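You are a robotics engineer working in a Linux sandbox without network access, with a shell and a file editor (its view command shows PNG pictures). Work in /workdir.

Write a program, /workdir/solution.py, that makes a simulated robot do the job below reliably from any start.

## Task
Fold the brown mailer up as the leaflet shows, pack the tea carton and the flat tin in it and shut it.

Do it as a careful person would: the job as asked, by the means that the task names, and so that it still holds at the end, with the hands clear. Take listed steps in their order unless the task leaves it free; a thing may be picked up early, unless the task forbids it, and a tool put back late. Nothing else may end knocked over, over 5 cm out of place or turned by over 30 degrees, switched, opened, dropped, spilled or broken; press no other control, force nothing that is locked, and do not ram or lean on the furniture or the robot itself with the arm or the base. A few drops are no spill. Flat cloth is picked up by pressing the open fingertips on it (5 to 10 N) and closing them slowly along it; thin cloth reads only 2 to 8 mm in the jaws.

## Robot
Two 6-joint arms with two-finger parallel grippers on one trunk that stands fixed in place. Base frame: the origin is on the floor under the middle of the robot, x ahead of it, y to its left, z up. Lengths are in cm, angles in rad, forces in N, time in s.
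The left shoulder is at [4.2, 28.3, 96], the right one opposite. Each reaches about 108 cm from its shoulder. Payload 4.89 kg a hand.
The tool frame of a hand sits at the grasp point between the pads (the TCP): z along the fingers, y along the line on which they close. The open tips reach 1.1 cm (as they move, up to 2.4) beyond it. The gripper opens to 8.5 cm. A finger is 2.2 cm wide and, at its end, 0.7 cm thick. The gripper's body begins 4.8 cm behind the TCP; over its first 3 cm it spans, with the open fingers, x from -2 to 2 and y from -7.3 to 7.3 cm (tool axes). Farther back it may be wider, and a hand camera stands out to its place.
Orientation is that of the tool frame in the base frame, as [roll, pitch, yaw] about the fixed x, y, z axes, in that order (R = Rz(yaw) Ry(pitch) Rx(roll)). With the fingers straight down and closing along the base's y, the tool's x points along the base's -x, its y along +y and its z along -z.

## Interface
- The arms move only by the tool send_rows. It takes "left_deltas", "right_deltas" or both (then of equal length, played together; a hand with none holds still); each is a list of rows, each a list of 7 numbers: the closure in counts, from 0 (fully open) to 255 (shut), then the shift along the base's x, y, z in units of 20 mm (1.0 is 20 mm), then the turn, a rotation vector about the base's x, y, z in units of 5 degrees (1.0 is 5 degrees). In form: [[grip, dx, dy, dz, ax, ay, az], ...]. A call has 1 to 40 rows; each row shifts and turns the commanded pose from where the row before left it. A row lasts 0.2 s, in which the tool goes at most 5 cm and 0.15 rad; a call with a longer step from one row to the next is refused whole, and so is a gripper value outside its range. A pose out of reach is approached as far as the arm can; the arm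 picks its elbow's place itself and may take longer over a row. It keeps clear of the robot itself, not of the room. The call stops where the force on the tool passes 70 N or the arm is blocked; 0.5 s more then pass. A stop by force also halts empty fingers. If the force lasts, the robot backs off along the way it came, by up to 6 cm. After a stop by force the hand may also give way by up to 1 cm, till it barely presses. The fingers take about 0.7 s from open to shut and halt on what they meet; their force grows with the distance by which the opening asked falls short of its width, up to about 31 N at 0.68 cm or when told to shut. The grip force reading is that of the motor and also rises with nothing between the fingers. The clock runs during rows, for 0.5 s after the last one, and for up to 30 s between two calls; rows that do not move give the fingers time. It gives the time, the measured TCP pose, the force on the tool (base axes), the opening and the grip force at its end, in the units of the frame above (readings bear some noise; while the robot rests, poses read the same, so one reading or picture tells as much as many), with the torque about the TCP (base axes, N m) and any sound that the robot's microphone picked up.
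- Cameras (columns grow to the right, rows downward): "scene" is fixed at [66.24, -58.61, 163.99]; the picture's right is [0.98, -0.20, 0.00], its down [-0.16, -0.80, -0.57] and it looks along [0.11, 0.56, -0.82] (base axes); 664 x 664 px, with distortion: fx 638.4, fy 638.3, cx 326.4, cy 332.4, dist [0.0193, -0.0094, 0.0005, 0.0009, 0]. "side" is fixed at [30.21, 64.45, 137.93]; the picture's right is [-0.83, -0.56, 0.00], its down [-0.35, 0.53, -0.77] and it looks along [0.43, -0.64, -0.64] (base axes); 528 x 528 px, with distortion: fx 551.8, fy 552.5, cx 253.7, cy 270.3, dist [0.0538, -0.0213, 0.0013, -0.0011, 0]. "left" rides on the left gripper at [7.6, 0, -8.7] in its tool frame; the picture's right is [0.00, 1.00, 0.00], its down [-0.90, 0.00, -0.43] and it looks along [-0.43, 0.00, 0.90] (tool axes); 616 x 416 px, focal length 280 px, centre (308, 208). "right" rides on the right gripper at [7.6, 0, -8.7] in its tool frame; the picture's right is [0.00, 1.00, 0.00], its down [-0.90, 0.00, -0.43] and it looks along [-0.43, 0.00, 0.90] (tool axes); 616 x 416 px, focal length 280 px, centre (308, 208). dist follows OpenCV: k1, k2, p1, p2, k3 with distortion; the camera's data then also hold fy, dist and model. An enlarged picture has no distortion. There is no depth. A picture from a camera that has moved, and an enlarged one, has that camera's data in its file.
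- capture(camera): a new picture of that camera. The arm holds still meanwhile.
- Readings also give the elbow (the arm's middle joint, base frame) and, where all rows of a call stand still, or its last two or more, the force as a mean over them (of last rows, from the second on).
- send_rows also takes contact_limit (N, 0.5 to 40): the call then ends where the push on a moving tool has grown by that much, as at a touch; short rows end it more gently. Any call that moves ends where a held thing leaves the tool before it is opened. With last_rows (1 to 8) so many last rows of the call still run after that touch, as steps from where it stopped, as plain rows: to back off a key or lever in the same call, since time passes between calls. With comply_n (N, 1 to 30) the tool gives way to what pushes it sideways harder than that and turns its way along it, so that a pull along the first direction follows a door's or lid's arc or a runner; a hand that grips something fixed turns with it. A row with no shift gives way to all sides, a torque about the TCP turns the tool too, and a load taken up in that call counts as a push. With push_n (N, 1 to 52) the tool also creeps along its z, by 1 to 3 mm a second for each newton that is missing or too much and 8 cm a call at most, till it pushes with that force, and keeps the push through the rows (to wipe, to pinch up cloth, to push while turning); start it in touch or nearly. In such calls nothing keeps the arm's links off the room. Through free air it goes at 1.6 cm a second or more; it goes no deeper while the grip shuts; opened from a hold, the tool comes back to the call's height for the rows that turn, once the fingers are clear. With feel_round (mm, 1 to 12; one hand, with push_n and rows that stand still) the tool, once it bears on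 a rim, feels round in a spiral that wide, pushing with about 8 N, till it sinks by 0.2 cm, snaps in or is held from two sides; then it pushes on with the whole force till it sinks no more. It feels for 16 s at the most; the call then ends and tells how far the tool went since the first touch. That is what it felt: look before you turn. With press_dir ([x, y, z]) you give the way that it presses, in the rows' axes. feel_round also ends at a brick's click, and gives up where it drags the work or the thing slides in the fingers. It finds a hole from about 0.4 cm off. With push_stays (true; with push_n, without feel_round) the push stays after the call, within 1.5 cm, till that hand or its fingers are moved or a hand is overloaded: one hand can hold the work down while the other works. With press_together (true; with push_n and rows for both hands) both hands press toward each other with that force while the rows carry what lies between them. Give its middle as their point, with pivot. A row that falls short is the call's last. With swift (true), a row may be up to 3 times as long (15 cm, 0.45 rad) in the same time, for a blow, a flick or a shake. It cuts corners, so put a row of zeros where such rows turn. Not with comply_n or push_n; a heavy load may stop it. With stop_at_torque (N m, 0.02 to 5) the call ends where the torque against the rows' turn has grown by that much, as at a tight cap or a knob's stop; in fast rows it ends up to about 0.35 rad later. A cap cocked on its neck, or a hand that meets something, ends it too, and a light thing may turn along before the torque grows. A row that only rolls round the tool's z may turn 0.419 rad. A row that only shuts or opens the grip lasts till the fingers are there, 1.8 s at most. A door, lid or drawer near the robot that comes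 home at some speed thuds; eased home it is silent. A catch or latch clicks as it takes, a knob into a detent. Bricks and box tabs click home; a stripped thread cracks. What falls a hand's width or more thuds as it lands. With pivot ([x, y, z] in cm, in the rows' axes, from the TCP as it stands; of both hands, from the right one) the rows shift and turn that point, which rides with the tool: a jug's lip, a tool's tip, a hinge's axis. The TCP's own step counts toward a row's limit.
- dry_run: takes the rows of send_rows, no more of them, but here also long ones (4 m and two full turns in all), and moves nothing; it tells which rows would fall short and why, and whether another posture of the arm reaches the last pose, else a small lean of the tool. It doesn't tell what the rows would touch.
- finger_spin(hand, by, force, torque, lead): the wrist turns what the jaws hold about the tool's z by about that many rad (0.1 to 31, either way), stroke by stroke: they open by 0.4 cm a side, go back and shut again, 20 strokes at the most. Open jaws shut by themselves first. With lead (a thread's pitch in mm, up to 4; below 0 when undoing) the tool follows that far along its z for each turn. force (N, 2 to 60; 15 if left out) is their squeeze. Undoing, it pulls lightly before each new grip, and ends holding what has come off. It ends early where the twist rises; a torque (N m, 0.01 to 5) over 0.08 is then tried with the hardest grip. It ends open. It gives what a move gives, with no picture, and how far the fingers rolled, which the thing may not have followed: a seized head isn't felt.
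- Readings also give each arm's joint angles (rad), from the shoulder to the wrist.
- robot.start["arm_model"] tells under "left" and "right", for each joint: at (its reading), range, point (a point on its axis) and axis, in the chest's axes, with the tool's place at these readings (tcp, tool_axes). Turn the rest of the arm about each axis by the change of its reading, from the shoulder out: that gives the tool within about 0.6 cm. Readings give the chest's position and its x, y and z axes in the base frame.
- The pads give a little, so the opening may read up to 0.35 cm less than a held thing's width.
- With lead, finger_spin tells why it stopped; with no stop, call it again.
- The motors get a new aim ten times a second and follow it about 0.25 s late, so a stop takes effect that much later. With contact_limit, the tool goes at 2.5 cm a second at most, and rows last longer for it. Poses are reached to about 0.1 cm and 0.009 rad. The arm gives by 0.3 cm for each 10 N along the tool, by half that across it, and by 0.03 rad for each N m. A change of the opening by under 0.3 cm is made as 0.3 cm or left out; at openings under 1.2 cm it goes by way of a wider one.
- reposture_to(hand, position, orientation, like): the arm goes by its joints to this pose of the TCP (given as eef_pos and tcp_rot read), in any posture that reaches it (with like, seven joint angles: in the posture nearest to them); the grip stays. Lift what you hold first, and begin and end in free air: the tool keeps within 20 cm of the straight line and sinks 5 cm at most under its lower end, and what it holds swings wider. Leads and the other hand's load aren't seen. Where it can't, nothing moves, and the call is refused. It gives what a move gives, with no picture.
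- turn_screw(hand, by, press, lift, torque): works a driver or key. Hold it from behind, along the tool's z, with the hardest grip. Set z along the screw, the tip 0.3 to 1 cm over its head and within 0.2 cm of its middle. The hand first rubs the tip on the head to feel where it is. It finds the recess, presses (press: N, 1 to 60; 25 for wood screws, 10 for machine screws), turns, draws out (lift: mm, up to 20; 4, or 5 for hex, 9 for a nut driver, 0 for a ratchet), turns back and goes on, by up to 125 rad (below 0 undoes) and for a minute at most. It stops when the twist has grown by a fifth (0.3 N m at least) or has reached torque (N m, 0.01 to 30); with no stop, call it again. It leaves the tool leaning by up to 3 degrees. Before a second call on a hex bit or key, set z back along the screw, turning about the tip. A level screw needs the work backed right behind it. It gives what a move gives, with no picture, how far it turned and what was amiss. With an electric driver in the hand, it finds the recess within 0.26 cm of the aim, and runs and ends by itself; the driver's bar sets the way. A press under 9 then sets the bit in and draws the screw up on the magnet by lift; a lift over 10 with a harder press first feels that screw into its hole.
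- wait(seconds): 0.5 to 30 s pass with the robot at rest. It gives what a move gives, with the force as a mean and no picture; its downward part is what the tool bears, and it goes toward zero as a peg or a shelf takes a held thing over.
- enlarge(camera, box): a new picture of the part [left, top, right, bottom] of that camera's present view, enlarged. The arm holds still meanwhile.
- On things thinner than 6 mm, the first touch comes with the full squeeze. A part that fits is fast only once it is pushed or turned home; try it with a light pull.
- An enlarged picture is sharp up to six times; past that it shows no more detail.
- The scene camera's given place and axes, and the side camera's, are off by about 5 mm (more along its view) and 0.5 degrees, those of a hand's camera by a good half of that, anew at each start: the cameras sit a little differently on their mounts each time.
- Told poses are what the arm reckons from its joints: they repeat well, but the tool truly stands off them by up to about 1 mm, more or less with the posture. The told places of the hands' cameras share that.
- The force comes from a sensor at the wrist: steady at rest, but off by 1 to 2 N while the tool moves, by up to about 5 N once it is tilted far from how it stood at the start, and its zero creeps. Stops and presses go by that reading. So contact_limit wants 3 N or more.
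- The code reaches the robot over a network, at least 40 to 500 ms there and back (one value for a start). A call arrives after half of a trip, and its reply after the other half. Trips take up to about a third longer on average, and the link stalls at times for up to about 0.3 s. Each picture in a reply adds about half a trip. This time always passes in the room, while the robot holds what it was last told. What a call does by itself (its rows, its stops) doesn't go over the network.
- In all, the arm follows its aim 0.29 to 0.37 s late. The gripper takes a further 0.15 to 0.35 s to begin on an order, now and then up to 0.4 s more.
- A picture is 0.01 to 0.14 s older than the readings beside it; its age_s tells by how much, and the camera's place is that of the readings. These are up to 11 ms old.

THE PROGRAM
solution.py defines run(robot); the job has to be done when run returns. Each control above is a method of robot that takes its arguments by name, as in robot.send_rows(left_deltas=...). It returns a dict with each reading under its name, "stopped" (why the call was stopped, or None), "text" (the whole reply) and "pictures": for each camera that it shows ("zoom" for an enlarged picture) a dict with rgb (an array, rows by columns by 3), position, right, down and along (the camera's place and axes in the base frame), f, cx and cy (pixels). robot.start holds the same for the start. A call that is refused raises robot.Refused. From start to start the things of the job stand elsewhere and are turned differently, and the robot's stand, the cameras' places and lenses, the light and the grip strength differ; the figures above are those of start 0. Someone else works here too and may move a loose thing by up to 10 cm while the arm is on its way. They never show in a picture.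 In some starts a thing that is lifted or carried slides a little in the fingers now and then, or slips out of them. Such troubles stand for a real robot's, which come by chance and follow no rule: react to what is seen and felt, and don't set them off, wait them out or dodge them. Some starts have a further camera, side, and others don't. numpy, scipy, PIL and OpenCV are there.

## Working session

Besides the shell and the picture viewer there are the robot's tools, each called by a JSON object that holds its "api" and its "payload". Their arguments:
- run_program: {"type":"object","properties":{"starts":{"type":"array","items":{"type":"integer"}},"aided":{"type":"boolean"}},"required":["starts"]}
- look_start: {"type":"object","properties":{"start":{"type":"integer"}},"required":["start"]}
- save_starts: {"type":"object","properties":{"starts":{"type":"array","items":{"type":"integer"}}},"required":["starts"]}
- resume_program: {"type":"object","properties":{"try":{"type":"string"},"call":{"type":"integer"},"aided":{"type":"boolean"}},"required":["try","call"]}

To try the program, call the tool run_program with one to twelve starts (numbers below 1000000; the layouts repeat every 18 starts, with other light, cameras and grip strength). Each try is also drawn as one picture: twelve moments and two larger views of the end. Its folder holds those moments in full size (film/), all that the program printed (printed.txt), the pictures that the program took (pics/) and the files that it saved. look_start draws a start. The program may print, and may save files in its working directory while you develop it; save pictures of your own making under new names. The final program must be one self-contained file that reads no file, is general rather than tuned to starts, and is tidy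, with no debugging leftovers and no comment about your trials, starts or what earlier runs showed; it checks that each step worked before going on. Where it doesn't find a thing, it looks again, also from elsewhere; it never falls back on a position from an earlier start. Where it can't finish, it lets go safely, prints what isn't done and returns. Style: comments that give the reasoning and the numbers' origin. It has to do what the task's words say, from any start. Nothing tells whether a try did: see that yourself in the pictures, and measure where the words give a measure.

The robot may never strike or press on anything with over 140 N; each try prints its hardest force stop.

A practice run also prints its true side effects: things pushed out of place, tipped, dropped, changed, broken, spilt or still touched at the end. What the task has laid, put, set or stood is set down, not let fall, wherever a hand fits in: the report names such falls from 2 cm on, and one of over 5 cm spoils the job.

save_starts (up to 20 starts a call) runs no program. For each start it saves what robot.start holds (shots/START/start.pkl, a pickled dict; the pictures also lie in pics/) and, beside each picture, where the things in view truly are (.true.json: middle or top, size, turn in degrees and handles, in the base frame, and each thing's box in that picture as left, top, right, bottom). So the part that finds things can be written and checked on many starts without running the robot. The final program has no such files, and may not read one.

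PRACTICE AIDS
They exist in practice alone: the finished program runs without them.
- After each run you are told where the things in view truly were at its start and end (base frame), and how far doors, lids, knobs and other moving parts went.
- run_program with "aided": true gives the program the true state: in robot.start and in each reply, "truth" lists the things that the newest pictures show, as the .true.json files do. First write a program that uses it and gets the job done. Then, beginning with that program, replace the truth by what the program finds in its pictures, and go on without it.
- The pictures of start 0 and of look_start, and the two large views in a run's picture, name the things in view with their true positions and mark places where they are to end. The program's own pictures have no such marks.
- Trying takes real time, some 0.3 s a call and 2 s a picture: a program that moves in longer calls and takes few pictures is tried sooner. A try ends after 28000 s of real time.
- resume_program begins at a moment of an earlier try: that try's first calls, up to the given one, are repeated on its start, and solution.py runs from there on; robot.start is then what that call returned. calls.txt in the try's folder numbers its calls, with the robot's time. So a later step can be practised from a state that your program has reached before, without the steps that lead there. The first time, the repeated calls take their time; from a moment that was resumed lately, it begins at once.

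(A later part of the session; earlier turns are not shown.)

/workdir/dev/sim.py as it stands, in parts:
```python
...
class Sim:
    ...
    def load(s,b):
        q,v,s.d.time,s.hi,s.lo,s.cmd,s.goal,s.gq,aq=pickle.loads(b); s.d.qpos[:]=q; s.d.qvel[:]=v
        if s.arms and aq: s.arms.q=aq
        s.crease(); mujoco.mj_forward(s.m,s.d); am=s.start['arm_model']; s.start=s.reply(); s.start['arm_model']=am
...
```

{"api": "run_program", "payload": {"starts": [8,11,15,4], "aided": true}}

```text
start 8: the program ran to its end; ended at 78 s after 47 calls; force stops 0; side effects: none; picture: runs/021_start8/film.png
truly, at the start (base frame, cm): brown mailer middle [59.3, -0.6, 74.1], turned -69.0 degrees; tea carton middle [58.1, 31.5, 75.0], turned -64.0 degrees; brown mailer inside top [59.7, -0.5, 74.3], turned -69.0 degrees; flat tin middle [62.0, -36.5, 74.9], turned 155.0 degrees; brown mailer right front ear middle [55.4, -14.2, 74.1], turned to -0.0 degrees (shut 90.0, open 0.0); brown mailer left inner wall middle [52.3, 17.2, 74.1], turned to 0.0 degrees (shut 90.0, open 0.0); brown mailer left wall top middle [53.5, 14.0, 74.1], turned to 0.0 degrees (shut 90.0, open 0.0); brown mailer left outer wall middle [54.8, 10.8, 74.1], turned to -0.0 degrees (shut 90.0, open 0.0); brown mailer left back ear middle [63.2, 12.9, 74.1], turned to 0.0 degrees (shut 90.0, open 0.0); brown mailer right wall top middle [65.0, -15.3, 74.1], turned to 0.0 degrees (shut 90.0, open 0.0); brown mailer right outer wall middle [63.8, -12.0, 74.1], turned to -0.0 degrees (shut 90.0, open 0.0); brown mailer left front ear middle [47.2, 6.7, 74.1], turned to -0.0 degrees (shut 90.0, open 0.0); brown mailer right inner wall middle [66.3, -18.4, 74.1], turned to 0.0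 degrees (shut 90.0, open 0.0); brown mailer front wall middle [51.2, -3.8, 74.1], turned to 0.0 degrees (shut 90.0, open 0.0); brown mailer left lid wing middle [71.6, 15.3, 74.1], turned to 0.0 degrees (shut 90.0, open 0.0); brown mailer back wall middle [67.4, 2.6, 74.1], turned to -0.0 degrees (shut 90.0, open 0.0)
truly, at the end (base frame, cm): brown mailer middle [59.3, -0.7, 74.2], turned -68.0 degrees; tea carton middle [58.1, 31.5, 75.0], turned -64.0 degrees; brown mailer inside top [59.7, -0.5, 74.3], turned -68.0 degrees; flat tin middle [62.0, -36.5, 74.9], turned 155.0 degrees; brown mailer right inner wall middle [66.2, -18.1, 75.8], turned to 22.5 degrees (shut 90.0, open 0.0); brown mailer right wall top middle [65.1, -15.3, 74.2], turned to 8.3 degrees (shut 90.0, open 0.0); brown mailer right outer wall middle [63.8, -12.1, 74.1], turned to -0.0 degrees (shut 90.0, open 0.0); brown mailer right front ear middle [55.5, -14.2, 74.2], turned to 0.0 degrees (shut 90.0, open 0.0); brown mailer right back ear middle [71.4, -7.9, 74.2], turned to 0.0 degrees (shut 90.0, open 0.0); brown mailer right lid wing middle [79.1, -3.8, 74.2], turned to 0.0 degrees (shut 90.0, open 0.0); brown mailer front wall middle [51.2, -3.9, 74.2], turned to 0.0 degrees (shut 90.0, open 0.0); brown mailer back wall middle [67.4, 2.5, 74.2], turned to -0.0 degrees (shut 90.0, open 0.0); brown mailer left front ear middle [47.2, 6.6, 74.2], turned to 0.0 degrees (shut 90.0, open 0.0); brown mailer lid middle [75.3, 5.7, 74.1], turned to 0.0 degrees (shut 90.0, open 0.0); mailer leaflet middle [99.7, -4.7, 87.3], turned -87.0 degrees; brown mailer tuck flap middle [82.9, 8.7, 74.1], turned to 0.0 degrees (shut 90.0, open 0.0)
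truly, parts that move: brown mailer right front ear turns from 90 (shut) to 0 (open) degrees: -0 at the start, -0 to -0 on the way, 0 at the end; brown mailer left inner wall turns from 90 (shut) to 0 (open) degrees: 0 at the start, -0.3 to 22.1 on the way, 9.5 at the end; brown mailer left wall top turns from 90 (shut) to 0 (open) degrees: 0 at the start, 0 to 48.2 on the way, 21.5 at the end; brown mailer left outer wall turns from 90 (shut) to 0 (open) degrees: -0 at the start, -0 to -0 on the way, 0 at the end; brown mailer left back ear turns from 90 (shut) to 0 (open) degrees: 0 at the start, 0 to 0 on the way, 0 at the end; brown mailer right wall top turns from 90 (shut) to 0 (open) degrees: 0 at the start, 0 to 23.1 on the way, 8.3 at the end; brown mailer right outer wall turns from 90 (shut) to 0 (open) degrees: -0 at the start, -0 to -0 on the way, -0 at the end; brown mailer left front ear turns from 90 (shut) to 0 (open) degrees: -0 at the start, -0 to -0 on the way, 0 at the end

start 11: the program ran to its end; ended at 44 s after 27 calls; force stops 1, the hardest at 70 N; side effects: mailer right side is still touched; order tin is still touched; picture: runs/021_start11/film.png
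truly, at the start (base frame, cm): brown mailer middle [58.9, -9.8, 74.1], turned -83.0 degrees; tea carton middle [68.1, 33.9, 75.0], turned 32.0 degrees; brown mailer inside top [59.3, -9.7, 74.3], turned -83.0 degrees; flat tin middle [63.4, -38.1, 74.9], turned 90.0 degrees; brown mailer left inner wall middle [56.5, 9.3, 74.1], turned to 0.0 degrees (shut 90.0, open 0.0); brown mailer left wall top middle [56.9, 5.9, 74.1], turned to 0.0 degrees (shut 90.0, open 0.0); brown mailer left back ear middle [66.0, 2.4, 74.1], turned to 0.0 degrees (shut 90.0, open 0.0); brown mailer left outer wall middle [57.4, 2.4, 74.1], turned to -0.0 degrees (shut 90.0, open 0.0); brown mailer left lid wing middle [74.8, 2.6, 74.1], turned to 0.0 degrees (shut 90.0, open 0.0); brown mailer right inner wall middle [61.3, -28.8, 74.1], turned to 0.0 degrees (shut 90.0, open 0.0); brown mailer left front ear middle [49.0, 0.3, 74.1], turned to -0.0 degrees (shut 90.0, open 0.0); brown mailer right wall top middle [60.9, -25.4, 74.1], turned to 0.0 degrees (shut 90.0, open 0.0); brown mailer right outer wall middle [60.5, -21.9, 74.1], turned to -0.0 degrees (shut 90.0, open 0.0); brown mailer back wall middle [67.6, -8.7, 74.1], turned to -0.0 degrees (shut 90.0, open 0.0); brown mailer right back ear middle [68.8, -19.8, 74.1], turned to 0.0 degrees (shut 90.0, open 0.0); brown mailer right front ear middle [51.8, -21.9, 74.1], turned to -0.0 degrees (shut 90.0, open 0.0)
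truly, at the end (base frame, cm): brown mailer middle [59.0, -9.9, 74.2], turned -83.0 degrees; tea carton middle [68.1, 33.9, 75.0], turned 32.0 degrees; brown mailer inside top [59.4, -9.8, 74.3], turned -83.0 degrees; flat tin middle [63.9, -38.1, 74.9], turned 91.0 degrees; brown mailer right outer wall middle [60.5, -22.0, 74.1], turned to -0.0 degrees (shut 90.0, open 0.0); brown mailer right wall top middle [60.9, -25.5, 74.2], turned to 0.2 degrees (shut 90.0, open 0.0); brown mailer right inner wall middle [61.4, -28.9, 74.2], turned to 0.0 degrees (shut 90.0, open 0.0); brown mailer right front ear middle [51.9, -22.0, 74.2], turned to 0.0 degrees (shut 90.0, open 0.0); brown mailer right back ear middle [68.9, -19.9, 74.2], turned to 0.0 degrees (shut 90.0, open 0.0); brown mailer front wall middle [50.4, -10.9, 74.2], turned to 0.0 degrees (shut 90.0, open 0.0); brown mailer back wall middle [67.6, -8.8, 74.1], turned to -0.0 degrees (shut 90.0, open 0.0); brown mailer right lid wing middle [77.4, -17.9, 74.2], turned to 0.0 degrees (shut 90.0, open 0.0); brown mailer lid middle [76.1, -7.7, 74.2], turned to 0.0 degrees (shut 90.0, open 0.0); brown mailer left front ear middle [49.1, 0.2, 74.2], turned to 0.0 degrees (shut 90.0, open 0.0); brown mailer left outer wall middle [57.4, 2.3, 74.2], turned to 0.0 degrees (shut 90.0, open 0.0); brown mailer left back ear middle [66.0, 2.3, 74.2], turned to 0.0 degrees (shut 90.0, open 0.0)
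truly, parts that move: brown mailer left inner wall turns from 90 (shut) to 0 (open) degrees: 0 at the start, -0.1 to 21.6 on the way, 8.9 at the end; brown mailer left wall top turns from 90 (shut) to 0 (open) degrees: 0 at the start, 0 to 48.7 on the way, 21.6 at the end; brown mailer left back ear turns from 90 (shut) to 0 (open) degrees: 0 at the start, 0 to 0 on the way, 0 at the end; brown mailer left outer wall turns from 90 (shut) to 0 (open) degrees: -0 at the start, -0 to -0 on the way, 0 at the end; brown mailer left lid wing turns from 90 (shut) to 0 (open) degrees: 0 at the start, 0 to 0 on the way, 0 at the end; brown mailer right inner wall turns from 90 (shut) to 0 (open) degrees: 0 at the start, 0 to 0 on the way, 0 at the end; brown mailer left front ear turns from 90 (shut) to 0 (open) degrees: -0 at the start, -0 to -0 on the way, 0 at the end; brown mailer right wall top turns from 90 (shut) to 0 (open) degrees: 0 at the start, 0 to 0.2 on the way, 0.2 at the end

start 15: the program ran to its end; ended at 74 s after 47 calls; force stops 0; side effects: none; picture: runs/021_start15/film.png
truly, at the start (base frame, cm): brown mailer middle [60.3, -3.0, 74.1], turned -99.0 degrees; tea carton middle [66.2, 34.7, 75.0], turned -158.0 degrees; brown mailer inside top [60.7, -3.1, 74.3], turned -99.0 degrees; flat tin middle [62.1, -36.2, 74.9], turned 176.0 degrees; brown mailer left front ear middle [53.6, 9.4, 74.1], turned to -0.0 degrees (shut 90.0, open 0.0); brown mailer left inner wall middle [63.3, 15.9, 74.1], turned to 0.0 degrees (shut 90.0, open 0.0); brown mailer left wall top middle [62.8, 12.5, 74.1], turned to 0.0 degrees (shut 90.0, open 0.0); brown mailer right inner wall middle [57.2, -21.9, 74.1], turned to 0.0 degrees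 (shut 90.0, open 0.0); brown mailer left outer wall middle [62.2, 9.1, 74.1], turned to -0.0 degrees (shut 90.0, open 0.0); brown mailer right wall top middle [57.8, -18.6, 74.1], turned to 0.0 degrees (shut 90.0, open 0.0); brown mailer right back ear middle [66.9, -15.4, 74.1], turned to 0.0 degrees (shut 90.0, open 0.0); brown mailer right lid wing middle [75.7, -15.9, 74.1], turned to 0.0 degrees (shut 90.0, open 0.0); brown mailer right outer wall middle [58.3, -15.1, 74.1], turned to -0.0 degrees (shut 90.0, open 0.0); brown mailer front wall middle [51.7, -1.6, 74.1], turned to 0.0 degrees (shut 90.0, open 0.0); brown mailer left back ear middle [70.5, 6.7, 74.1], turned to 0.0 degrees (shut 90.0, open 0.0); brown mailer right front ear middle [50.0, -12.7, 74.1], turned to -0.0 degrees (shut 90.0, open 0.0)
truly, at the end (base frame, cm): brown mailer middle [60.3, -2.9, 74.2], turned -99.0 degrees; tea carton middle [66.2, 34.7, 75.0], turned -158.0 degrees; brown mailer inside top [60.7, -3.0, 74.3], turned -99.0 degrees; flat tin middle [62.1, -36.2, 74.9], turned 176.0 degrees; brown mailer right inner wall middle [57.3, -21.4, 75.7], turned to 25.3 degrees (shut 90.0, open 0.0); brown mailer right wall top middle [57.7, -18.4, 74.2], turned to 4.3 degrees (shut 90.0, open 0.0); brown mailer right outer wall middle [58.3, -15.0, 74.2], turned to -0.0 degrees (shut 90.0, open 0.0); brown mailer right back ear middle [66.9, -15.4, 74.2], turned to 0.0 degrees (shut 90.0, open 0.0); brown mailer right front ear middle [50.0, -12.6, 74.2], turned to 0.0 degrees (shut 90.0, open 0.0); brown mailer right lid wing middle [75.7, -15.9, 74.2], turned to 0.0 degrees (shut 90.0, open 0.0); brown mailer front wall middle [51.7, -1.5, 74.2], turned to 0.0 degrees (shut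 90.0, open 0.0); brown mailer back wall middle [68.9, -4.3, 74.2], turned to -0.0 degrees (shut 90.0, open 0.0); brown mailer lid middle [77.3, -5.7, 74.2], turned to 0.0 degrees (shut 90.0, open 0.0); brown mailer tuck flap middle [85.4, -7.0, 74.2], turned to 0.0 degrees (shut 90.0, open 0.0); brown mailer left back ear middle [70.6, 6.7, 74.2], turned to 0.0 degrees (shut 90.0, open 0.0); brown mailer left front ear middle [53.7, 9.5, 74.2], turned to 0.0 degrees (shut 90.0, open 0.0)
truly, parts that move: brown mailer left front ear turns from 90 (shut) to 0 (open) degrees: -0 at the start, -0 to -0 on the way, 0 at the end; brown mailer left inner wall turns from 90 (shut) to 0 (open) degrees: 0 at the start, 0 to 66.3 on the way, 31.4 at the end; brown mailer left wall top turns from 90 (shut) to 0 (open) degrees: 0 at the start, 0 to 14.1 on the way, 0.2 at the end; brown mailer right inner wall turns from 90 (shut) to 0 (open) degrees: 0 at the start, -0.1 to 55.3 on the way, 25.3 at the end; brown mailer left outer wall turns from 90 (shut) to 0 (open) degrees: -0 at the start, -0.1 to -0 on the way, 0 at the end; brown mailer right wall top turns from 90 (shut) to 0 (open) degrees: 0 at the start, 0 to 17.1 on the way, 4.3 at the end; brown mailer right back ear turns from 90 (shut) to 0 (open) degrees: 0 at the start, 0 to 0 on the way, 0 at the end; brown mailer right lid wing turns from 90 (shut) to 0 (open) degrees: 0 at the start, 0 to 0 on the way, 0 at the end

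start 4: the program ran to its end; ended at 70 s after 47 calls; force stops 0; side effects: none; picture: runs/021_start4/film.png
truly, at the start (base frame, cm): brown mailer middle [54.2, 1.5, 74.1], turned -108.0 degrees; tea carton middle [56.0, 32.1, 75.0], turned -52.0 degrees; brown mailer inside top [54.5, 1.4, 74.3], turned -108.0 degrees; flat tin middle [56.4, -32.9, 74.9], turned -126.0 degrees; brown mailer right lid wing middle [67.4, -13.6, 74.1], turned to 0.0 degrees (shut 90.0, open 0.0); brown mailer left inner wall middle [60.1, 19.7, 74.1], turned to 0.0 degrees (shut 90.0, open 0.0); brown mailer right back ear middle [58.8, -11.8, 74.1], turned to 0.0 degrees (shut 90.0, open 0.0); brown mailer left wall top middle [59.1, 16.4, 74.1], turned to 0.0 degrees (shut 90.0, open 0.0); brown mailer left front ear middle [49.5, 14.8, 74.1], turned to -0.0 degrees (shut 90.0, open 0.0); brown mailer left outer wall middle [58.0, 13.1, 74.1], turned to -0.0 degrees (shut 90.0, open 0.0); brown mailer lid middle [70.6, -3.9, 74.1], turned to -0.0 degrees (shut 90.0, open 0.0); brown mailer tuck flap middle [78.3, -6.4, 74.1], turned to -0.0 degrees (shut 90.0, open 0.0); brown mailer right inner wall middle [48.2, -16.7, 74.1], turned to 0.0 degrees (shut 90.0, open 0.0); brown mailer right wall top middle [49.3, -13.5, 74.1], turned to 0.0 degrees (shut 90.0, open 0.0); brown mailer right outer wall middle [50.4, -10.2, 74.1], turned to -0.0 degrees (shut 90.0, open 0.0); brown mailer back wall middle [62.5, -1.2, 74.1], turned to -0.0 degrees (shut 90.0, open 0.0)
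truly, at the end (base frame, cm): brown mailer middle [54.2, 1.6, 74.2], turned -108.0 degrees; tea carton middle [56.0, 32.1, 75.0], turned -52.0 degrees; brown mailer inside top [54.6, 1.5, 74.3], turned -108.0 degrees; flat tin middle [56.4, -32.9, 74.9], turned -126.0 degrees; brown mailer right inner wall middle [48.4, -16.2, 75.8], turned to 31.4 degrees (shut 90.0, open 0.0); brown mailer right wall top middle [49.3, -13.3, 74.2], turned to 0.2 degrees (shut 90.0, open 0.0); brown mailer right outer wall middle [50.4, -10.0, 74.1], turned to -0.0 degrees (shut 90.0, open 0.0); brown mailer right back ear middle [58.8, -11.7, 74.2], turned to 0.0 degrees (shut 90.0, open 0.0); brown mailer right front ear middle [42.6, -6.4, 74.2], turned to 0.0 degrees (shut 90.0, open 0.0); brown mailer right lid wing middle [67.4, -13.5, 74.2], turned to 0.0 degrees (shut 90.0, open 0.0); brown mailer front wall middle [46.0, 4.3, 74.2], turned to 0.0 degrees (shut 90.0, open 0.0); brown mailer back wall middle [62.5, -1.1, 74.1], turned to -0.0 degrees (shut 90.0, open 0.0); brown mailer lid middle [70.6, -3.8, 74.2], turned to 0.0 degrees (shut 90.0, open 0.0); brown mailer tuck flap middle [78.3, -6.3, 74.2], turned to 0.0 degrees (shut 90.0, open 0.0); brown mailer left back ear middle [65.8, 9.6, 74.2], turned to 0.0 degrees (shut 90.0, open 0.0); brown mailer left front ear middle [49.5, 14.9, 74.2], turned to 0.0 degrees (shut 90.0, open 0.0)
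truly, parts that move: brown mailer right lid wing turns from 90 (shut) to 0 (open) degrees: 0 at the start, 0 to 0 on the way, 0 at the end; brown mailer left inner wall turns from 90 (shut) to 0 (open) degrees: 0 at the start, -0.1 to 21.6 on the way, 9 at the end; brown mailer right back ear turns from 90 (shut) to 0 (open) degrees: 0 at the start, 0 to 0 on the way, 0 at the end; brown mailer left wall top turns from 90 (shut) to 0 (open) degrees: 0 at the start, 0 to 49.3 on the way, 21.8 at the end; brown mailer left front ear turns from 90 (shut) to 0 (open) degrees: -0 at the start, -0 to -0 on the way, 0 at the end; brown mailer left outer wall turns from 90 (shut) to 0 (open) degrees: -0 at the start, -0 to -0 on the way, -0 at the end; brown mailer lid turns from 90 (shut) to 0 (open) degrees: -0 at the start, -0 to -0 on the way, 0 at the end; brown mailer tuck flap turns from 90 (shut) to 0 (open) degrees: -0 at the start, -0 to -0 on the way, 0 at the end
```

```bash
cd /workdir/runs; for s in 8 15 4; do echo == $s; cat 021_start$s/log.txt | grep -v "^{" | cut -c1-200; done; grep "^{" 021_start4/log.txt | cut -c1-1500
```

```text
== 8
l 0: OW=-0.0 WT=0.4 IW=-0.3 Fv=12.8 Fz=4.7 tip 23.18 0.01
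l 5: OW=-0.0 WT=1.6 IW=1.6 Fv=12.3 Fz=0.0 tip 23.13 0.35
l 10: OW=-0.0 WT=4.2 IW=4.2 Fv=11.1 Fz=1.7 tip 23.05 0.92
l 15: OW=-0.0 WT=6.8 IW=7.2 Fv=12.2 Fz=2.2 tip 22.94 1.47
l 20: OW=-0.0 WT=9.2 IW=9.9 Fv=11.7 Fz=3.0 tip 22.77 2.00
l 25: OW=-0.0 WT=11.3 IW=12.5 Fv=11.6 Fz=3.8 tip 22.58 2.44
l 30: OW=-0.0 WT=14.6 IW=17.8 Fv=6.1 Fz=3.3 tip 22.10 2.82
l 35: OW=-0.0 WT=18.5 IW=19.6 Fv=2.6 Fz=0.5 tip 21.66 3.17
l 40: OW=-0.0 WT=22.6 IW=20.3 Fv=0.4 Fz=0.0 tip 21.29 3.52
l 45: OW=-0.0 WT=26.7 IW=20.9 Fv=1.1 Fz=0.5 tip 20.90 3.93
l 50: OW=-0.0 WT=29.7 IW=21.6 Fv=2.0 Fz=1.5 tip 20.53 4.21
l 60: OW=-0.0 WT=38.2 IW=22.1 Fv=1.2 Fz=1.4 tip 19.57 4.63
l 70: OW=-0.0 WT=48.2 IW=22.0 Fv=1.1 Fz=0.0 tip 18.59 5.12
l set: OW=-0.0 WT=21.5 IW=9.5 Fv=-0.5 Fz=0.6 tip 23.48 3.66
r 0: OW=-0.0 WT=0.2 IW=-0.0 Fv=13.8 Fz=0.8 tip 23.29 0.02
r 5: OW=-0.0 WT=2.1 IW=2.1 Fv=13.6 Fz=-0.8 tip 23.25 0.44
r 10: OW=-0.0 WT=4.7 IW=4.7 Fv=10.1 Fz=-0.6 tip 23.12 0.80
r 15: OW=-0.0 WT=6.9 IW=7.2 Fv=10.6 Fz=2.2 tip 22.91 1.06
r 20: OW=-0.0 WT=9.6 IW=9.9 Fv=9.0 Fz=2.4 tip 22.65 1.53
r 25: OW=-0.0 WT=11.5 IW=12.3 Fv=9.8 Fz=3.3 tip 22.50 1.98
r 30: OW=-0.0 WT=14.1 IW=15.6 Fv=10.5 Fz=4.4 tip 22.22 2.57
r 35: OW=-0.0 WT=14.1 IW=20.5 Fv=10.2 Fz=5.1 tip 21.95 3.02
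r 40: OW=-0.0 WT=14.1 IW=26.3 Fv=9.7 Fz=6.2 tip 21.58 3.50
r 45: OW=-0.0 WT=11.9 IW=34.5 Fv=9.4 Fz=7.5 tip 21.17 3.96
r 50: OW=-0.0 WT=15.0 IW=36.9 Fv=1.7 Fz=-0.3 tip 20.44 3.91
r 60: OW=-0.0 WT=21.3 IW=40.9 Fv=1.7 Fz=-0.3 tip 19.54 4.59
r 70: OW=-0.0 WT=23.1 IW=50.2 Fv=0.6 Fz=-0.2 tip 18.58 5.04
r set: OW=-0.0 WT=8.3 IW=22.6 Fv=-0.9 Fz=0.9 tip 23.36 3.29
== 15
l 0: OW=-0.0 WT=0.2 IW=-0.0 Fv=13.1 Fz=0.8 tip 23.23 0.01
l 5: OW=-0.0 WT=2.6 IW=2.8 Fv=13.4 Fz=1.2 tip 23.19 0.59
l 10: OW=-0.0 WT=5.0 IW=5.3 Fv=13.5 Fz=1.0 tip 23.11 1.13
l 15: OW=-0.0 WT=7.5 IW=8.3 Fv=13.5 Fz=2.7 tip 22.97 1.67
l 20: OW=-0.0 WT=10.0 IW=10.8 Fv=11.3 Fz=2.8 tip 22.78 2.14
l 25: OW=-0.0 WT=12.2 IW=13.4 Fv=12.0 Fz=4.5 tip 22.58 2.62
l 30: OW=-0.0 WT=14.1 IW=16.8 Fv=11.1 Fz=4.7 tip 22.31 3.07
l 35: OW=-0.0 WT=13.9 IW=22.7 Fv=11.4 Fz=6.8 tip 21.94 3.50
l 40: OW=-0.0 WT=13.3 IW=29.0 Fv=9.5 Fz=7.0 tip 21.58 3.95
l 45: OW=-0.0 WT=12.6 IW=34.9 Fv=6.0 Fz=5.1 tip 21.18 4.28
l 50: OW=-0.0 WT=11.6 IW=41.1 Fv=5.9 Fz=6.5 tip 20.73 4.59
l 60: OW=-0.1 WT=9.0 IW=55.0 Fv=3.7 Fz=6.6 tip 19.68 5.14
l 70: OW=-0.0 WT=8.2 IW=66.3 Fv=2.2 Fz=5.6 tip 18.67 5.51
l set: OW=-0.0 WT=0.2 IW=31.4 Fv=-1.1 Fz=0.5 tip 23.45 3.73
r 0: OW=-0.0 WT=0.2 IW=-0.1 Fv=11.6 Fz=3.0 tip 23.21 -0.02
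r 5: OW=-0.0 WT=1.9 IW=1.9 Fv=12.6 Fz=-0.7 tip 23.15 0.37
r 10: OW=-0.0 WT=4.6 IW=4.6 Fv=10.0 Fz=0.5 tip 22.96 0.75
r 15: OW=-0.0 WT=7.0 IW=7.0 Fv=9.6 Fz=0.3 tip 22.75 1.05
r 20: OW=-0.0 WT=9.3 IW=9.7 Fv=9.9 Fz=0.6 tip 22.48 1.47
r 25: OW=-0.0 WT=11.7 IW=12.3 Fv=10.3 Fz=0.5 tip 22.30 1.97
r 30: OW=-0.0 WT=13.8 IW=14.8 Fv=10.3 Fz=1.9 tip 22.10 2.43
r 35: OW=-0.0 WT=14.5 IW=19.6 Fv=9.4 Fz=1.3 tip 21.80 2.96
r 40: OW=-0.0 WT=14.4 IW=25.3 Fv=11.3 Fz=4.7 tip 21.44 3.42
r 45: OW=-0.0 WT=11.8 IW=33.4 Fv=10.1 Fz=4.8 tip 21.06 3.81
r 50: OW=-0.0 WT=13.7 IW=37.6 Fv=2.1 Fz=-1.6 tip 20.37 3.94
r 60: OW=-0.0 WT=16.6 IW=45.4 Fv=1.8 Fz=-3.7 tip 19.48 4.61
r 70: OW=-0.0 WT=17.1 IW=55.3 Fv=2.3 Fz=-2.2 tip 18.57 5.04
r set: OW=-0.0 WT=4.3 IW=25.3 Fv=-0.4 Fz=-1.6 tip 23.38 3.31
== 4
l 0: OW=-0.0 WT=0.2 IW=-0.1 Fv=13.7 Fz=2.2 tip 23.22 0.07
l 5: OW=-0.0 WT=2.2 IW=2.1 Fv=12.6 Fz=-0.1 tip 23.19 0.55
l 10: OW=-0.0 WT=4.8 IW=4.9 Fv=12.7 Fz=1.7 tip 23.11 1.14
l 15: OW=-0.0 WT=7.4 IW=7.8 Fv=11.8 Fz=1.6 tip 23.00 1.70
l 20: OW=-0.0 WT=9.7 IW=10.7 Fv=13.2 Fz=2.5 tip 22.83 2.19
l 25: OW=-0.0 WT=12.0 IW=13.4 Fv=13.6 Fz=3.4 tip 22.61 2.66
l 30: OW=-0.0 WT=14.9 IW=18.7 Fv=6.4 Fz=1.8 tip 22.16 3.02
l 35: OW=-0.0 WT=19.2 IW=19.7 Fv=3.1 Fz=-0.4 tip 21.73 3.33
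l 40: OW=-0.0 WT=23.1 IW=20.6 Fv=3.0 Fz=0.0 tip 21.32 3.66
l 45: OW=-0.0 WT=27.2 IW=21.3 Fv=1.9 Fz=-1.6 tip 20.87 4.01
l 50: OW=-0.0 WT=30.6 IW=21.5 Fv=1.8 Fz=-0.8 tip 20.56 4.27
l 60: OW=-0.0 WT=39.8 IW=21.6 Fv=1.7 Fz=-1.6 tip 19.57 4.86
l 70: OW=-0.0 WT=49.3 IW=21.6 Fv=1.8 Fz=-1.1 tip 18.64 5.25
l set: OW=-0.0 WT=21.8 IW=9.0 Fv=0.7 Fz=0.0 tip 23.53 3.81
r 0: OW=-0.0 WT=0.2 IW=-0.1 Fv=15.0 Fz=3.4 tip 23.11 -0.01
r 5: OW=-0.0 WT=2.0 IW=2.0 Fv=13.6 Fz=0.0 tip 23.07 0.41
r 10: OW=-0.0 WT=4.5 IW=4.6 Fv=10.3 Fz=0.4 tip 22.90 0.74
r 15: OW=-0.0 WT=6.9 IW=7.3 Fv=11.0 Fz=2.1 tip 22.68 1.08
r 20: OW=-0.0 WT=9.5 IW=10.0 Fv=10.0 Fz=3.0 tip 22.43 1.54
r 25: OW=-0.0 WT=11.4 IW=12.4 Fv=11.0 Fz=3.1 tip 22.25 1.98
r 30: OW=-0.0 WT=13.7 IW=15.6 Fv=10.8 Fz=4.1 tip 22.00 2.52
r 35: OW=-0.0 WT=13.7 IW=20.9 Fv=10.0 Fz=4.8 tip 21.71 3.00
r 40: OW=-0.0 WT=13.5 IW=26.9 Fv=10.2 Fz=7.0 tip 21.33 3.51
r 45: OW=-0.1 WT=11.0 IW=35.0 Fv=9.2 Fz=7.7 tip 20.95 3.93
r 50: OW=-0.1 WT=8.2 IW=42.9 Fv=9.3 Fz=8.8 tip 20.56 4.26
r 60: OW=-0.1 WT=6.9 IW=55.6 Fv=5.3 Fz=8.5 tip 19.56 4.90
r 70: OW=-0.1 WT=6.0 IW=66.7 Fv=4.0 Fz=7.7 tip 18.58 5.34
r set: OW=-0.0 WT=0.2 IW=31.4 Fv=-1.3 Fz=0.3 tip 23.22 3.30
{'stopped': None, 'text': "left hand would fall short: row 1 (row 1: the arm would meet the robot's body; short by 0.9 cm and 0.0 rad; another posture of the arm reaches the last pose)", 'left hand would fall short': "row 1 (row 1: the arm would meet the robot's body; short by 0.9 cm and 0.0 rad; another posture of the arm reaches the last pose)", 'pictures': {}}
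{'stopped': None, 'text': 'every row is in reach', 'every row is in reach': '', 'pictures': {}}
{'stopped': None, 'text': "clock: 69.6\nleft_eef_pos: [10.69, -10.17, 86.76]\nleft_tcp_rot: [2.931, 0.169, 1.218]\nleft_force: [0.0, 0.3, -0.5]\nleft_ft_torque: [-0.04, 0.0, 0.0]\nleft_width: 8.53\nleft_finger_force: 0.1\nleft_joint angles: [1.251, 0.23, 0.0, 2.208, 2.702, 1.632, -0.663]\nleft_elbow: [8.39, 32.6, 137.41]\nright_eef_pos: [45.42, -25.21, 88.14]\nright_tcp_rot: [-3.138, 0.487, -1.89]\nright_force: [0.6, 0.9, 0.1]\nright_ft_torque: [-0.06, 0.06, 0.09]\nright_width: 0.0\nright_finger_force: 32.7\nright_joint angles: [-0.209, -0.049, 0.0, 2.471, 2.485, 1.087, -1.445]\nright_elbow: [4.11, -40.88, 138.5]\nleft joints allow a turn about the tool's z of: [2.269, -3.665]\nchest position: [-0.01, -0.01, 95.99]\nchest axes: [[1.0, 0.0, 0.0001], [0.0, 1.0, 0.0], [-0.0001, 0.0, 1.0]]", 'clock': 69.6, 'left_eef_pos': [10.69, -10.17, 86.76], 'left_tcp_rot': [2.931, 0.169, 1.218], 'left_force': [0.0, 0.3, -0.5], 'left_ft_torque': [-0.04, 0.0, 0.0], 'left_width': 8.53, 'left_finger_force': 0.1, 'left_joint angles': [1.251, 0.23, 0.0, 2.208, 2.702, 1.632, -0.663], 'left_elbow': [8.39, 32.6, 137.41], 'right_eef_pos': [45.42, -25.21, 88.14], 'right_tcp_rot': [-3.138, 0.487, -1.89], 'right_force': [0.6, 0.9, 0.1], 'right_ft_torque': [-0.06, 0.06, 0.09], 'right_width': 0.0, 'right_finger_force': 32.7, 'right_joint angles': [-0.209, -0.049, 0.0, 2.471, 2.485, 1.087, -1.445], 'right_elbow': [4.11, -40.88, 138.5], "left joints allow a turn about the tool's z of": [2.269, -3.665], 'ches
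```

```bash
cd /workdir/runs; sed -n 1,48p 020_start32/log.txt | cut -c1-170; cat ../dev/go2.py; grep -n "yield\|14.5\|plastic" ../dev/sim.py | head -20
```

```text
23 LOOK: tip(-8.4 8.9 27.8) w0.00 F(-0.7 1.0 1.0) H0 box(0.0 0.0 0.0 0.0) 
39 pry z=-0.15 k=0.47: tip(-9.1 3.0 0.4) w5.12 F(-7.5 1.3 1.7) H21 box(0.1 0.1 0.1 0.0) 
48 top: tip(-4.7 3.0 11.8) w5.12 F(-7.1 0.3 3.7) H20 box(1.4 0.0 0.1 38.0) BW=38 FW=8
50 set: tip(-10.1 3.0 5.3) w5.00 F(-0.1 0.0 0.6) H20 box(0.4 0.1 -0.1 15.0) BW=15 LOW=2 ROW=2
62 pinch: tip(5.2 2.9 15.1) w0.28 F(-1.1 -0.2 0.7) H20 box(5.5 0.1 0.2 87.0) BW=87 FW=3
79 down: tip(-5.4 3.0 4.0) w0.32 F(0.7 -0.1 2.1) H0 box(0.2 0.1 -0.0 0.0) BW=46
96 free: tip(-8.1 3.0 9.7) w3.00 F(-1.0 -0.2 0.5) H32 box(0.1 0.0 -0.2 0.0) BW=45 FW=63
101 LOOK: tip(-0.1 16.1 27.7) w0.00 F(0.4 1.0 1.1) H31 box(0.0 0.0 0.0 0.0) BW=45 FW=63
113 top 156: tip(-1.9 2.7 3.3) w0.00 F(-4.4 2.6 20.8) H30 box(0.2 0.0 -0.2 0.0) BW=45 FW=146 LFE=-19 RFE=-19
126 set: tip(-8.7 2.8 14.5) w0.00 F(-0.2 -0.1 -0.4) H30 box(0.2 0.0 -0.2 0.0) BW=45 LFE=-16 RFE=-16
132 LOOK: tip(-8.6 8.7 27.8) w0.00 F(-0.8 0.1 0.5) H31 box(0.0 0.0 0.0 0.0) BW=45 LFE=-16 RFE=-16
145 hook: tip(24.7 4.0 13.3) w0.00 F(0.0 0.1 0.1) H30 box(0.0 0.0 0.2 0.0) BW=45 LFE=-16
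160 top 160: tip(2.0 0.1 2.7) w0.00 F(2.8 1.1 22.3) H29 box(0.0 0.0 0.0 0.0) BW=149 LFE=-16 LBE=-27 RBE=-27
174 set: tip(12.8 20.1 19.2) w0.00 F(-0.2 -0.3 0.3) H30 box(0.0 0.0 0.2 0.0) BW=92 FW=80 LFE=-16 LBE=-26 RBE=-26
180 LOOK: tip(-0.2 16.2 27.7) w0.00 F(-0.4 0.5 0.1) H29 box(0.0 0.0 0.0 0.0) BW=92 FW=80 LFE=-16 LBE=-26 RBE=-26
190 ear: tip(2.7 6.1 1.2) w0.00 F(-1.0 2.1 0.8) H29 box(0.0 0.0 -0.2 0.0) FW=80 LFE=-16 LBE=-26 RFE=-16 RBE=149
199 set: tip(3.4 19.9 13.5) w0.00 F(-0.1 0.8 -0.1) H29 box(0.0 0.0 0.0 0.0) BW=88 FW=80 LFE=-16 LBE=-26 RBE=86
208 ear: tip(-2.7 6.3 1.6) w0.00 F(0.7 1.6 0.4) H29 box(0.0 0.0 -0.4 0.0) BW=88 FW=85 LFE=-16 LBE=-26 RFE=149 RBE=86
216 set: tip(-3.6 20.1 13.6) w0.00 F(0.0 0.3 -0.1) H29 box(0.0 0.0 0.0 0.0) BW=88 FW=84 LFE=-16 LBE=-26 RFE=86
222 LOOK: tip(-8.5 8.8 27.9) w0.00 F(0.2 -0.4 0.3) H29 box(0.0 0.0 0.0 0.0) BW=88 FW=84 LFE=-16 LBE=-26 RBE=86
240 ear: tip(2.8 6.0 1.1) w0.00 F(0.4 2.4 2.8) H29 box(0.0 0.0 -0.2 0.0) BW=86 FW=84 LFE=-16 LBE=150 RFE=86 RBE=86
254 set: tip(8.5 17.6 13.5) w0.00 F(2.3 1.7 2.1) H29 box(0.0 0.0 0.0 0.0) BW=92 FW=84 LBE=86 RFE=86 RBE=86
262 ear: tip(-2.6 6.1 1.5) w0.00 F(1.8 1.7 2.3) H29 box(0.1 0.0 -0.2 0.0) BW=92 FW=88 LFE=152 LBE=86 RFE=86 RBE=86
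277 set: tip(-8.4 17.6 13.1) w0.00 F(-0.3 0.2 0.9) H29 box(0.1 0.0 0.0 0.0) BW=92 LFE=87 RFE=86 RBE=86
282 LOOK: tip(-0.1 15.9 27.7) w0.00 F(0.3 0.6 1.2) H28 box(0.0 0.0 0.0 0.0) BW=92 LBE=86 RFE=86 RBE=86
299 pry z=-0.08 k=0.36: tip(0.1 23.1 -0.0) w0.00 F(-0.5 16.8 3.4) H21 box(0.0 -0.2 -1.0 0.0) BW=92 LFE=87 LBE=86 RFE=86 RBE=86
307 top: tip(0.1 18.4 5.2) w0.00 F(1.0 2.8 1.0) H21 box(0.0 -0.2 -1.0 0.0) BW=92 LFE=87 LBE=86 LWT=50 LIW=22 RFE=86 RBE=86
310 set: tip(0.1 23.3 3.8) w0.00 F(0.1 0.2 0.3) H21 box(0.0 -0.2 -1.0 0.0) BW=92 LFE=87 LBE=86 LWT=26 LIW=9 RFE=86 RBE=86
323 LOOK: tip(-8.5 8.6 27.9) w0.00 F(-0.7 0.2 0.9) H24 box(0.0 0.0 0.0 0.0) BW=92 LFE=87 LBE=86 RFE=86 RBE=86
328 under: tip(-0.4 21.1 1.6) w0.00 F(1.0 1.9 1.0) H25 box(0.0 0.0 0.0 0.0) BW=92 LFE=87 LBE=86 LWT=27 LIW=9 RFE=86 RBE=86
340 160: tip(-0.3 7.7 1.9) w2.84 F(0.3 4.8 6.3) H24 box(0.0 0.0 0.0 0.0) LWT=99 LIW=57 RFE=86 RBE=86
   STOP stopped in row 1 (left hand): the held thing left the tool; the commanded pose is now the measured one
   HEARD click, click
   STOP stopped in row 2 (left hand): the held thing left the tool; the commanded pose is now the measured one
357 shut: tip(-0.5 8.7 1.9) w0.96 F(-0.3 -0.5 2.2) H2 box(-0.1 -0.1 0.8 0.0) LWT=81 LIW=99 RFE=86 RBE=86
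364 free: tip(-0.0 8.7 9.5) w0.00 F(-0.4 -0.2 0.1) H3 box(-0.1 -0.1 0.8 0.0) LWT=81 LIW=98 RFE=86 RBE=86
369 seat: tip(-0.0 8.5 6.5) w0.00 F(-7.1 -0.6 21.3) H2 box(-0.1 -0.1 0.8 0.0) RFE=86 RBE=86
379 LOOK: tip(0.3 16.2 27.7) w0.00 F(0.4 0.8 1.3) H1 box(0.0 0.0 0.0 0.0) RFE=86 RBE=86
393 pry z=-0.05 k=0.36: tip(-0.0 23.2 -0.0) w0.00 F(-0.5 14.1 3.5) H21 box(0.0 -0.1 0.0 0.0) RFE=86 RBE=86
402 top: tip(-0.1 18.6 5.2) w0.00 F(-0.7 2.2 -0.2) H21 box(0.0 -0.1 0.0 0.0) RFE=86 RBE=86 RWT=50 RIW=21
405 set: tip(-0.0 23.5 3.8) w0.00 F(-0.1 0.2 0.2) H21 box(0.0 -0.1 0.0 0.0) RFE=86 RBE=86 RWT=25 RIW=9
419 LOOK: tip(-8.5 8.9 27.8) w0.00 F(-0.1 -0.1 0.3) H25 box(0.0 0.0 0.0 0.0) RFE=86 RBE=86
423 under: tip(-0.5 21.4 1.5) w0.00 F(-0.4 1.0 0.4) H24 box(0.0 0.0 0.0 0.0) RFE=86 RWT=25 RIW=9
   STOP stopped in row 20 (right hand): the held thing left the tool; the commanded pose is now the measured one
437 160: tip(-0.5 7.9 1.8) w2.64 F(1.2 0.2 2.6) H28 box(0.0 0.0 0.0 0.0) RWT=99 RIW=60
450 shut: tip(-0.5 8.7 2.0) w0.92 F(-0.7 -0.2 -0.5) H5 box(0.0 -0.1 0.0 0.0) RWT=70 RIW=110
457 free: tip(-0.0 8.6 9.6) w0.00 F(-0.2 0.4 -0.2) H5 box(0.0 -0.1 0.0 0.0) RWT=78 RIW=101
   HEARD click, click
"""python go2.py 'code' [from=state] [to=state] [n=11] [view=az,el,rad;...] key=value...   (replica, src/ parts)"""
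import sys,os; from sim import *
import sim
a=dict(x.split('=',1) for x in sys.argv[2:]); G={}
for f in ['p1_arms','p2_model','p4_job','shim_truth']: exec(compile(open(f'../src/{f}.py').read(),f,'exec'),G)
views=[eval(v) for v in a.pop('view','-40,25,18').split(';')]; fr=a.pop('from',None); to=a.pop('to',None); out=a.pop('out','a'); cols=int(a.pop('cols',5)); con=a.pop('con',None); px=int(a.pop('px',330)); every=float(a.pop('every',0)); G['Dev'].noise=float(a.pop('noise',0)); G['Dev'].rng=np.random.default_rng(int(a.pop('seed',0)))
a.setdefault('card','.8'); s=Sim(**{k:eval(v) for k,v in a.items()}); ims=[]; extra=None
if fr: b,extra=pickle.load(open(f'out/{fr}.s2','rb')); s.load(b)
pr=lambda c:c and print('     ',str(c).replace("'",''))
def shot(tag):
    if con: pr({k:v for k,v in s.contacts(.3).items() if not k.startswith('world')})
    if not every: ims.extend(s.draw(*v,n=px,label=tag) for v in views)
last=[s.d.time]; free=[False]; hit=set()
def watch(s):
    if free[0]:
        for k in s.contacts(.05):
            w=j.worker
            if any(x.startswith(w) and '_' not in x for x in k.split('-')) and k not in hit: hit.add(k); print('   !! touch while looking',k)
    if every and s.d.time-last[0]>every: last[0]=s.d.time; ims.extend(s.draw(*v,n=px,label='%.1f'%s.d.time) for v in views)
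s.watch=watch; s.shot=shot; j=G['j']=G['Job'](s); G['sim']=s; j.eyes.set(); j.eyes.find_goods(0)
_look=G['Job'].look
def look(j,e=None): free[0]=True; hit.clear(); _look(j,e); free[0]=False
G['Job'].look=look
P=G['Pose']
if extra: j.side=extra['side']; j.arms.aim={h:P(*p) for h,p in extra['aim'].items()}; j.holds={h:(G[w],[P(*p) for p in o]) for h,(w,o) in extra['holds'].items()}
def save(to): pickle.dump((s.save(),dict(side=j.side,aim={h:tuple(p) for h,p in j.arms.aim.items()},holds={h:(w.__name__,[tuple(p) for p in o]) for h,(w,o) in j.holds.items()})),open(f'out/{to}.s2','wb'))
G['save']=save; t=time.time()
try: exec(sys.argv[1],G)
finally:
    if ims: sheet(ims,f'out/{out}.png',cols)
print('real %.0f s, sim %.0f s, max force %.0f'%(time.time()-t,s.d.time,s.maxf))
if to: save(to)
113:        s.My=np.array([PAN[n][4] for n in s.names])*0.01*stiff*.92; s.keep=keep; s.hi=np.full(len(s.names),14.5); s.lo=0*s.hi
130:        th=np.degrees(s.d.qpos[s.qa]); y=14.5; im=s.keep-.085
134:        M=s.My*np.interp(s.hi,[14.5,20,45],[1.3,1.38,1.1]); span=s.hi-im*(s.hi-y)
```

```bash
cd /workdir/runs; sed -n 49,66p 020_start32/log.txt | cut -c1-250; cd 020_start32; python - <<'E'
import pickle,glob,numpy as np,cv2
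np.set_printoptions(precision=1,suppress=True)
ims=[]
for f in sorted(glob.glob('look*.pkl')):
    d=pickle.load(open(f,'rb'))
    if 'pack_tea' in d['where']:
        t=d['truth']['tea carton']; print(f,d['hand'],d['where'],d['pose'][0],t, 'tea carton' in d['now']); ims.append(d['picture']['rgb'])
cv2.imwrite('/workdir/dev/out/a.png',np.vstack([np.hstack(ims[:2]),np.hstack(ims[2:4])])[...,::-1])
E
awk '$2>280 && $2<284' calls.txt
```

```text
462 seat: tip(-0.1 8.5 6.5) w0.00 F(-7.1 -0.4 20.4) H4 box(0.0 -0.1 0.0 0.0) 
472 LOOK: tip(-0.1 16.1 27.8) w0.00 F(-0.4 0.7 -0.2) H1 box(0.0 0.0 0.0 0.0) RWT=88
   STOP stopped in row 5 (left hand): the force on the tool changed by as much as was asked; the commanded pose now lies on the row's line, as far along as the tool got
494 grip: tip(5.1 35.9 0.7) w5.44 F(-2.2 -1.0 3.5) H1 box(-0.2 0.0 0.0 0.0) RWT=88 ff0 tea(9.4 41.1 2.2 15.0 31.0) fla(9.2 -33.3 0.9 17.0 0.0)
496 lifted: tip(5.1 35.9 2.5) w5.04 F(-1.6 -0.7 0.3) H1 box(-0.1 0.0 0.0 0.0) RWT=88 ff0 tea(9.2 41.8 1.0 15.0 0.0) fla(9.2 -33.3 0.9 17.0 0.0)
498 high: tip(5.1 35.9 11.6) w5.04 F(-1.3 -0.8 0.1) H1 box(-0.2 0.0 0.0 0.0) RWT=88 ff0 tea(9.2 41.8 1.0 15.0 0.0) fla(9.2 -33.3 0.9 17.0 0.0)
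503 over: tip(-1.6 3.6 11.9) w5.04 F(-0.1 0.2 0.4) H1 box(-0.2 0.0 0.0 0.0) RWT=88 ff0 tea(9.2 41.8 1.0 15.0 0.0) fla(9.2 -33.3 0.9 17.0 0.0)
508 low: tip(0.0 3.6 3.4) w5.04 F(-1.8 -0.2 1.0) H1 box(-0.1 0.0 0.0 0.0) BW=88 L=-5 RWT=88 ff0 tea(9.2 41.8 1.0 15.0 0.0) fla(9.2 -33.3 0.9 17.0 0.0)
513 out: tip(-2.0 3.6 11.0) w5.76 F(-0.4 -0.1 -0.1) H1 box(-0.1 0.0 0.2 0.0) RWT=88 ff0 tea(9.2 41.8 1.0 15.0 0.0) fla(9.2 -33.3 0.9 17.0 0.0)
519 LOOK: tip(-8.4 8.8 27.7) w0.00 F(-1.0 0.1 0.9) H1 box(0.0 0.0 0.0 0.0) RWT=88
539 grip: tip(9.4 33.4 0.6) w5.00 F(-0.4 -0.3 0.4) H1 box(0.0 0.0 0.2 0.0) RWT=88 ff18 tea(9.3 -41.8 1.0 15.0 0.0) fla(9.3 33.3 1.0 17.0 0.0)in(-0.1 0.0 1.7)
540 lifted: tip(9.3 33.4 2.6) w5.00 F(-0.1 0.1 -1.1) H1 box(0.0 0.0 0.2 0.0) RWT=88 ff18 tea(9.3 -41.8 1.0 15.0 0.0) fla(9.3 33.3 3.0 17.0 0.0)in(-0.1 -0.0 1.7)
542 high: tip(9.3 33.4 11.6) w5.00 F(-0.2 -0.4 -0.5) H1 box(0.0 0.0 0.2 0.0) RWT=88 ff19 tea(9.3 -41.8 1.0 15.0 0.0) fla(9.3 33.3 11.9 17.0 0.0)in(-0.1 -0.0 1.8)
547 over: tip(-0.5 -0.2 12.0) w5.00 F(-0.4 -0.4 -0.7) H1 box(0.0 0.0 0.0 0.0) RWT=88 ff19 tea(9.3 -41.8 1.0 15.0 0.0) fla(-0.5 -0.2 11.8 0.0 1.0)in(-0.0 -0.0 2.3)
552 low: tip(0.5 -0.2 2.6) w5.00 F(-0.4 -0.4 -0.5) H1 box(0.0 0.0 0.2 0.0) RWT=88 ff19 tea(9.3 -41.8 1.0 15.0 0.0) fla(0.5 -0.2 2.4 0.0 1.0)in(-0.0 0.0 2.4)
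556 out: tip(-4.5 7.8 18.3) w6.24 F(-0.4 -0.3 -0.1) H0 box(0.0 0.0 0.0 0.0) RWT=88 ff0 tea(9.3 -41.8 1.0 15.0 0.0) fla(0.5 -0.2 1.2 0.0 0.0)
562 LOOK: tip(0.1 16.2 27.7) w0.00 F(-0.6 0.2 0.1) H1 box(0.0 0.0 0.0 0.0) RWT=88
579 wing: tip(5.0 5.5 11.2) w1.60 F(-1.5 1.9 0.8) H3 box(-0.1 -0.1 0.8 0.0) RW=156 RWT=88
look26.pkl left ['pack_tea', 'fetch'] [63.2 35.8 92.8] {'name': 'tea carton', 'centre': [62.2, 36.9, 75.0], 'size': [10.0, 5.4, 2.0], 'yaw': -163.0, 'tilt': 0, 'foot_top_z': [74.0, 76.0]} True
look27.pkl left ['pack_tea', 'fetch'] [58.7 35.8 83.6] {'name': 'tea carton', 'centre': [62.2, 36.9, 75.0], 'size': [10.0, 5.4, 2.0], 'yaw': -163.0, 'tilt': 0, 'foot_top_z': [74.0, 76.0]} True
look28.pkl left ['pack_tea'] [52.3  3.6 88. ] {'name': 'tea carton', 'centre': [63.2, 41.8, 75.0], 'size': [10.0, 5.4, 2.0], 'yaw': -165.0, 'tilt': 0, 'foot_top_z': [74.0, 76.0]} True
look29.pkl left ['pack_tea', 'look', 'look'] [ 48.6  15.2 102.8] {'name': 'tea carton', 'centre': [63.2, 41.8, 75.0], 'size': [10.0, 5.4, 2.0], 'yaw': -165.0, 'tilt': 0, 'foot_top_z': [74.0, 76.0]} True
look30.pkl left ['pack_tea', 'look', 'look'] [ 44.7   9.3 103.9] {'name': 'tea carton', 'centre': [63.2, 41.8, 75.0], 'size': [10.0, 5.4, 2.0], 'yaw': -165.0, 'tilt': 0, 'foot_top_z': [74.0, 76.0]} True
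105 282.1 s send_rows
106 282.4 s capture
```

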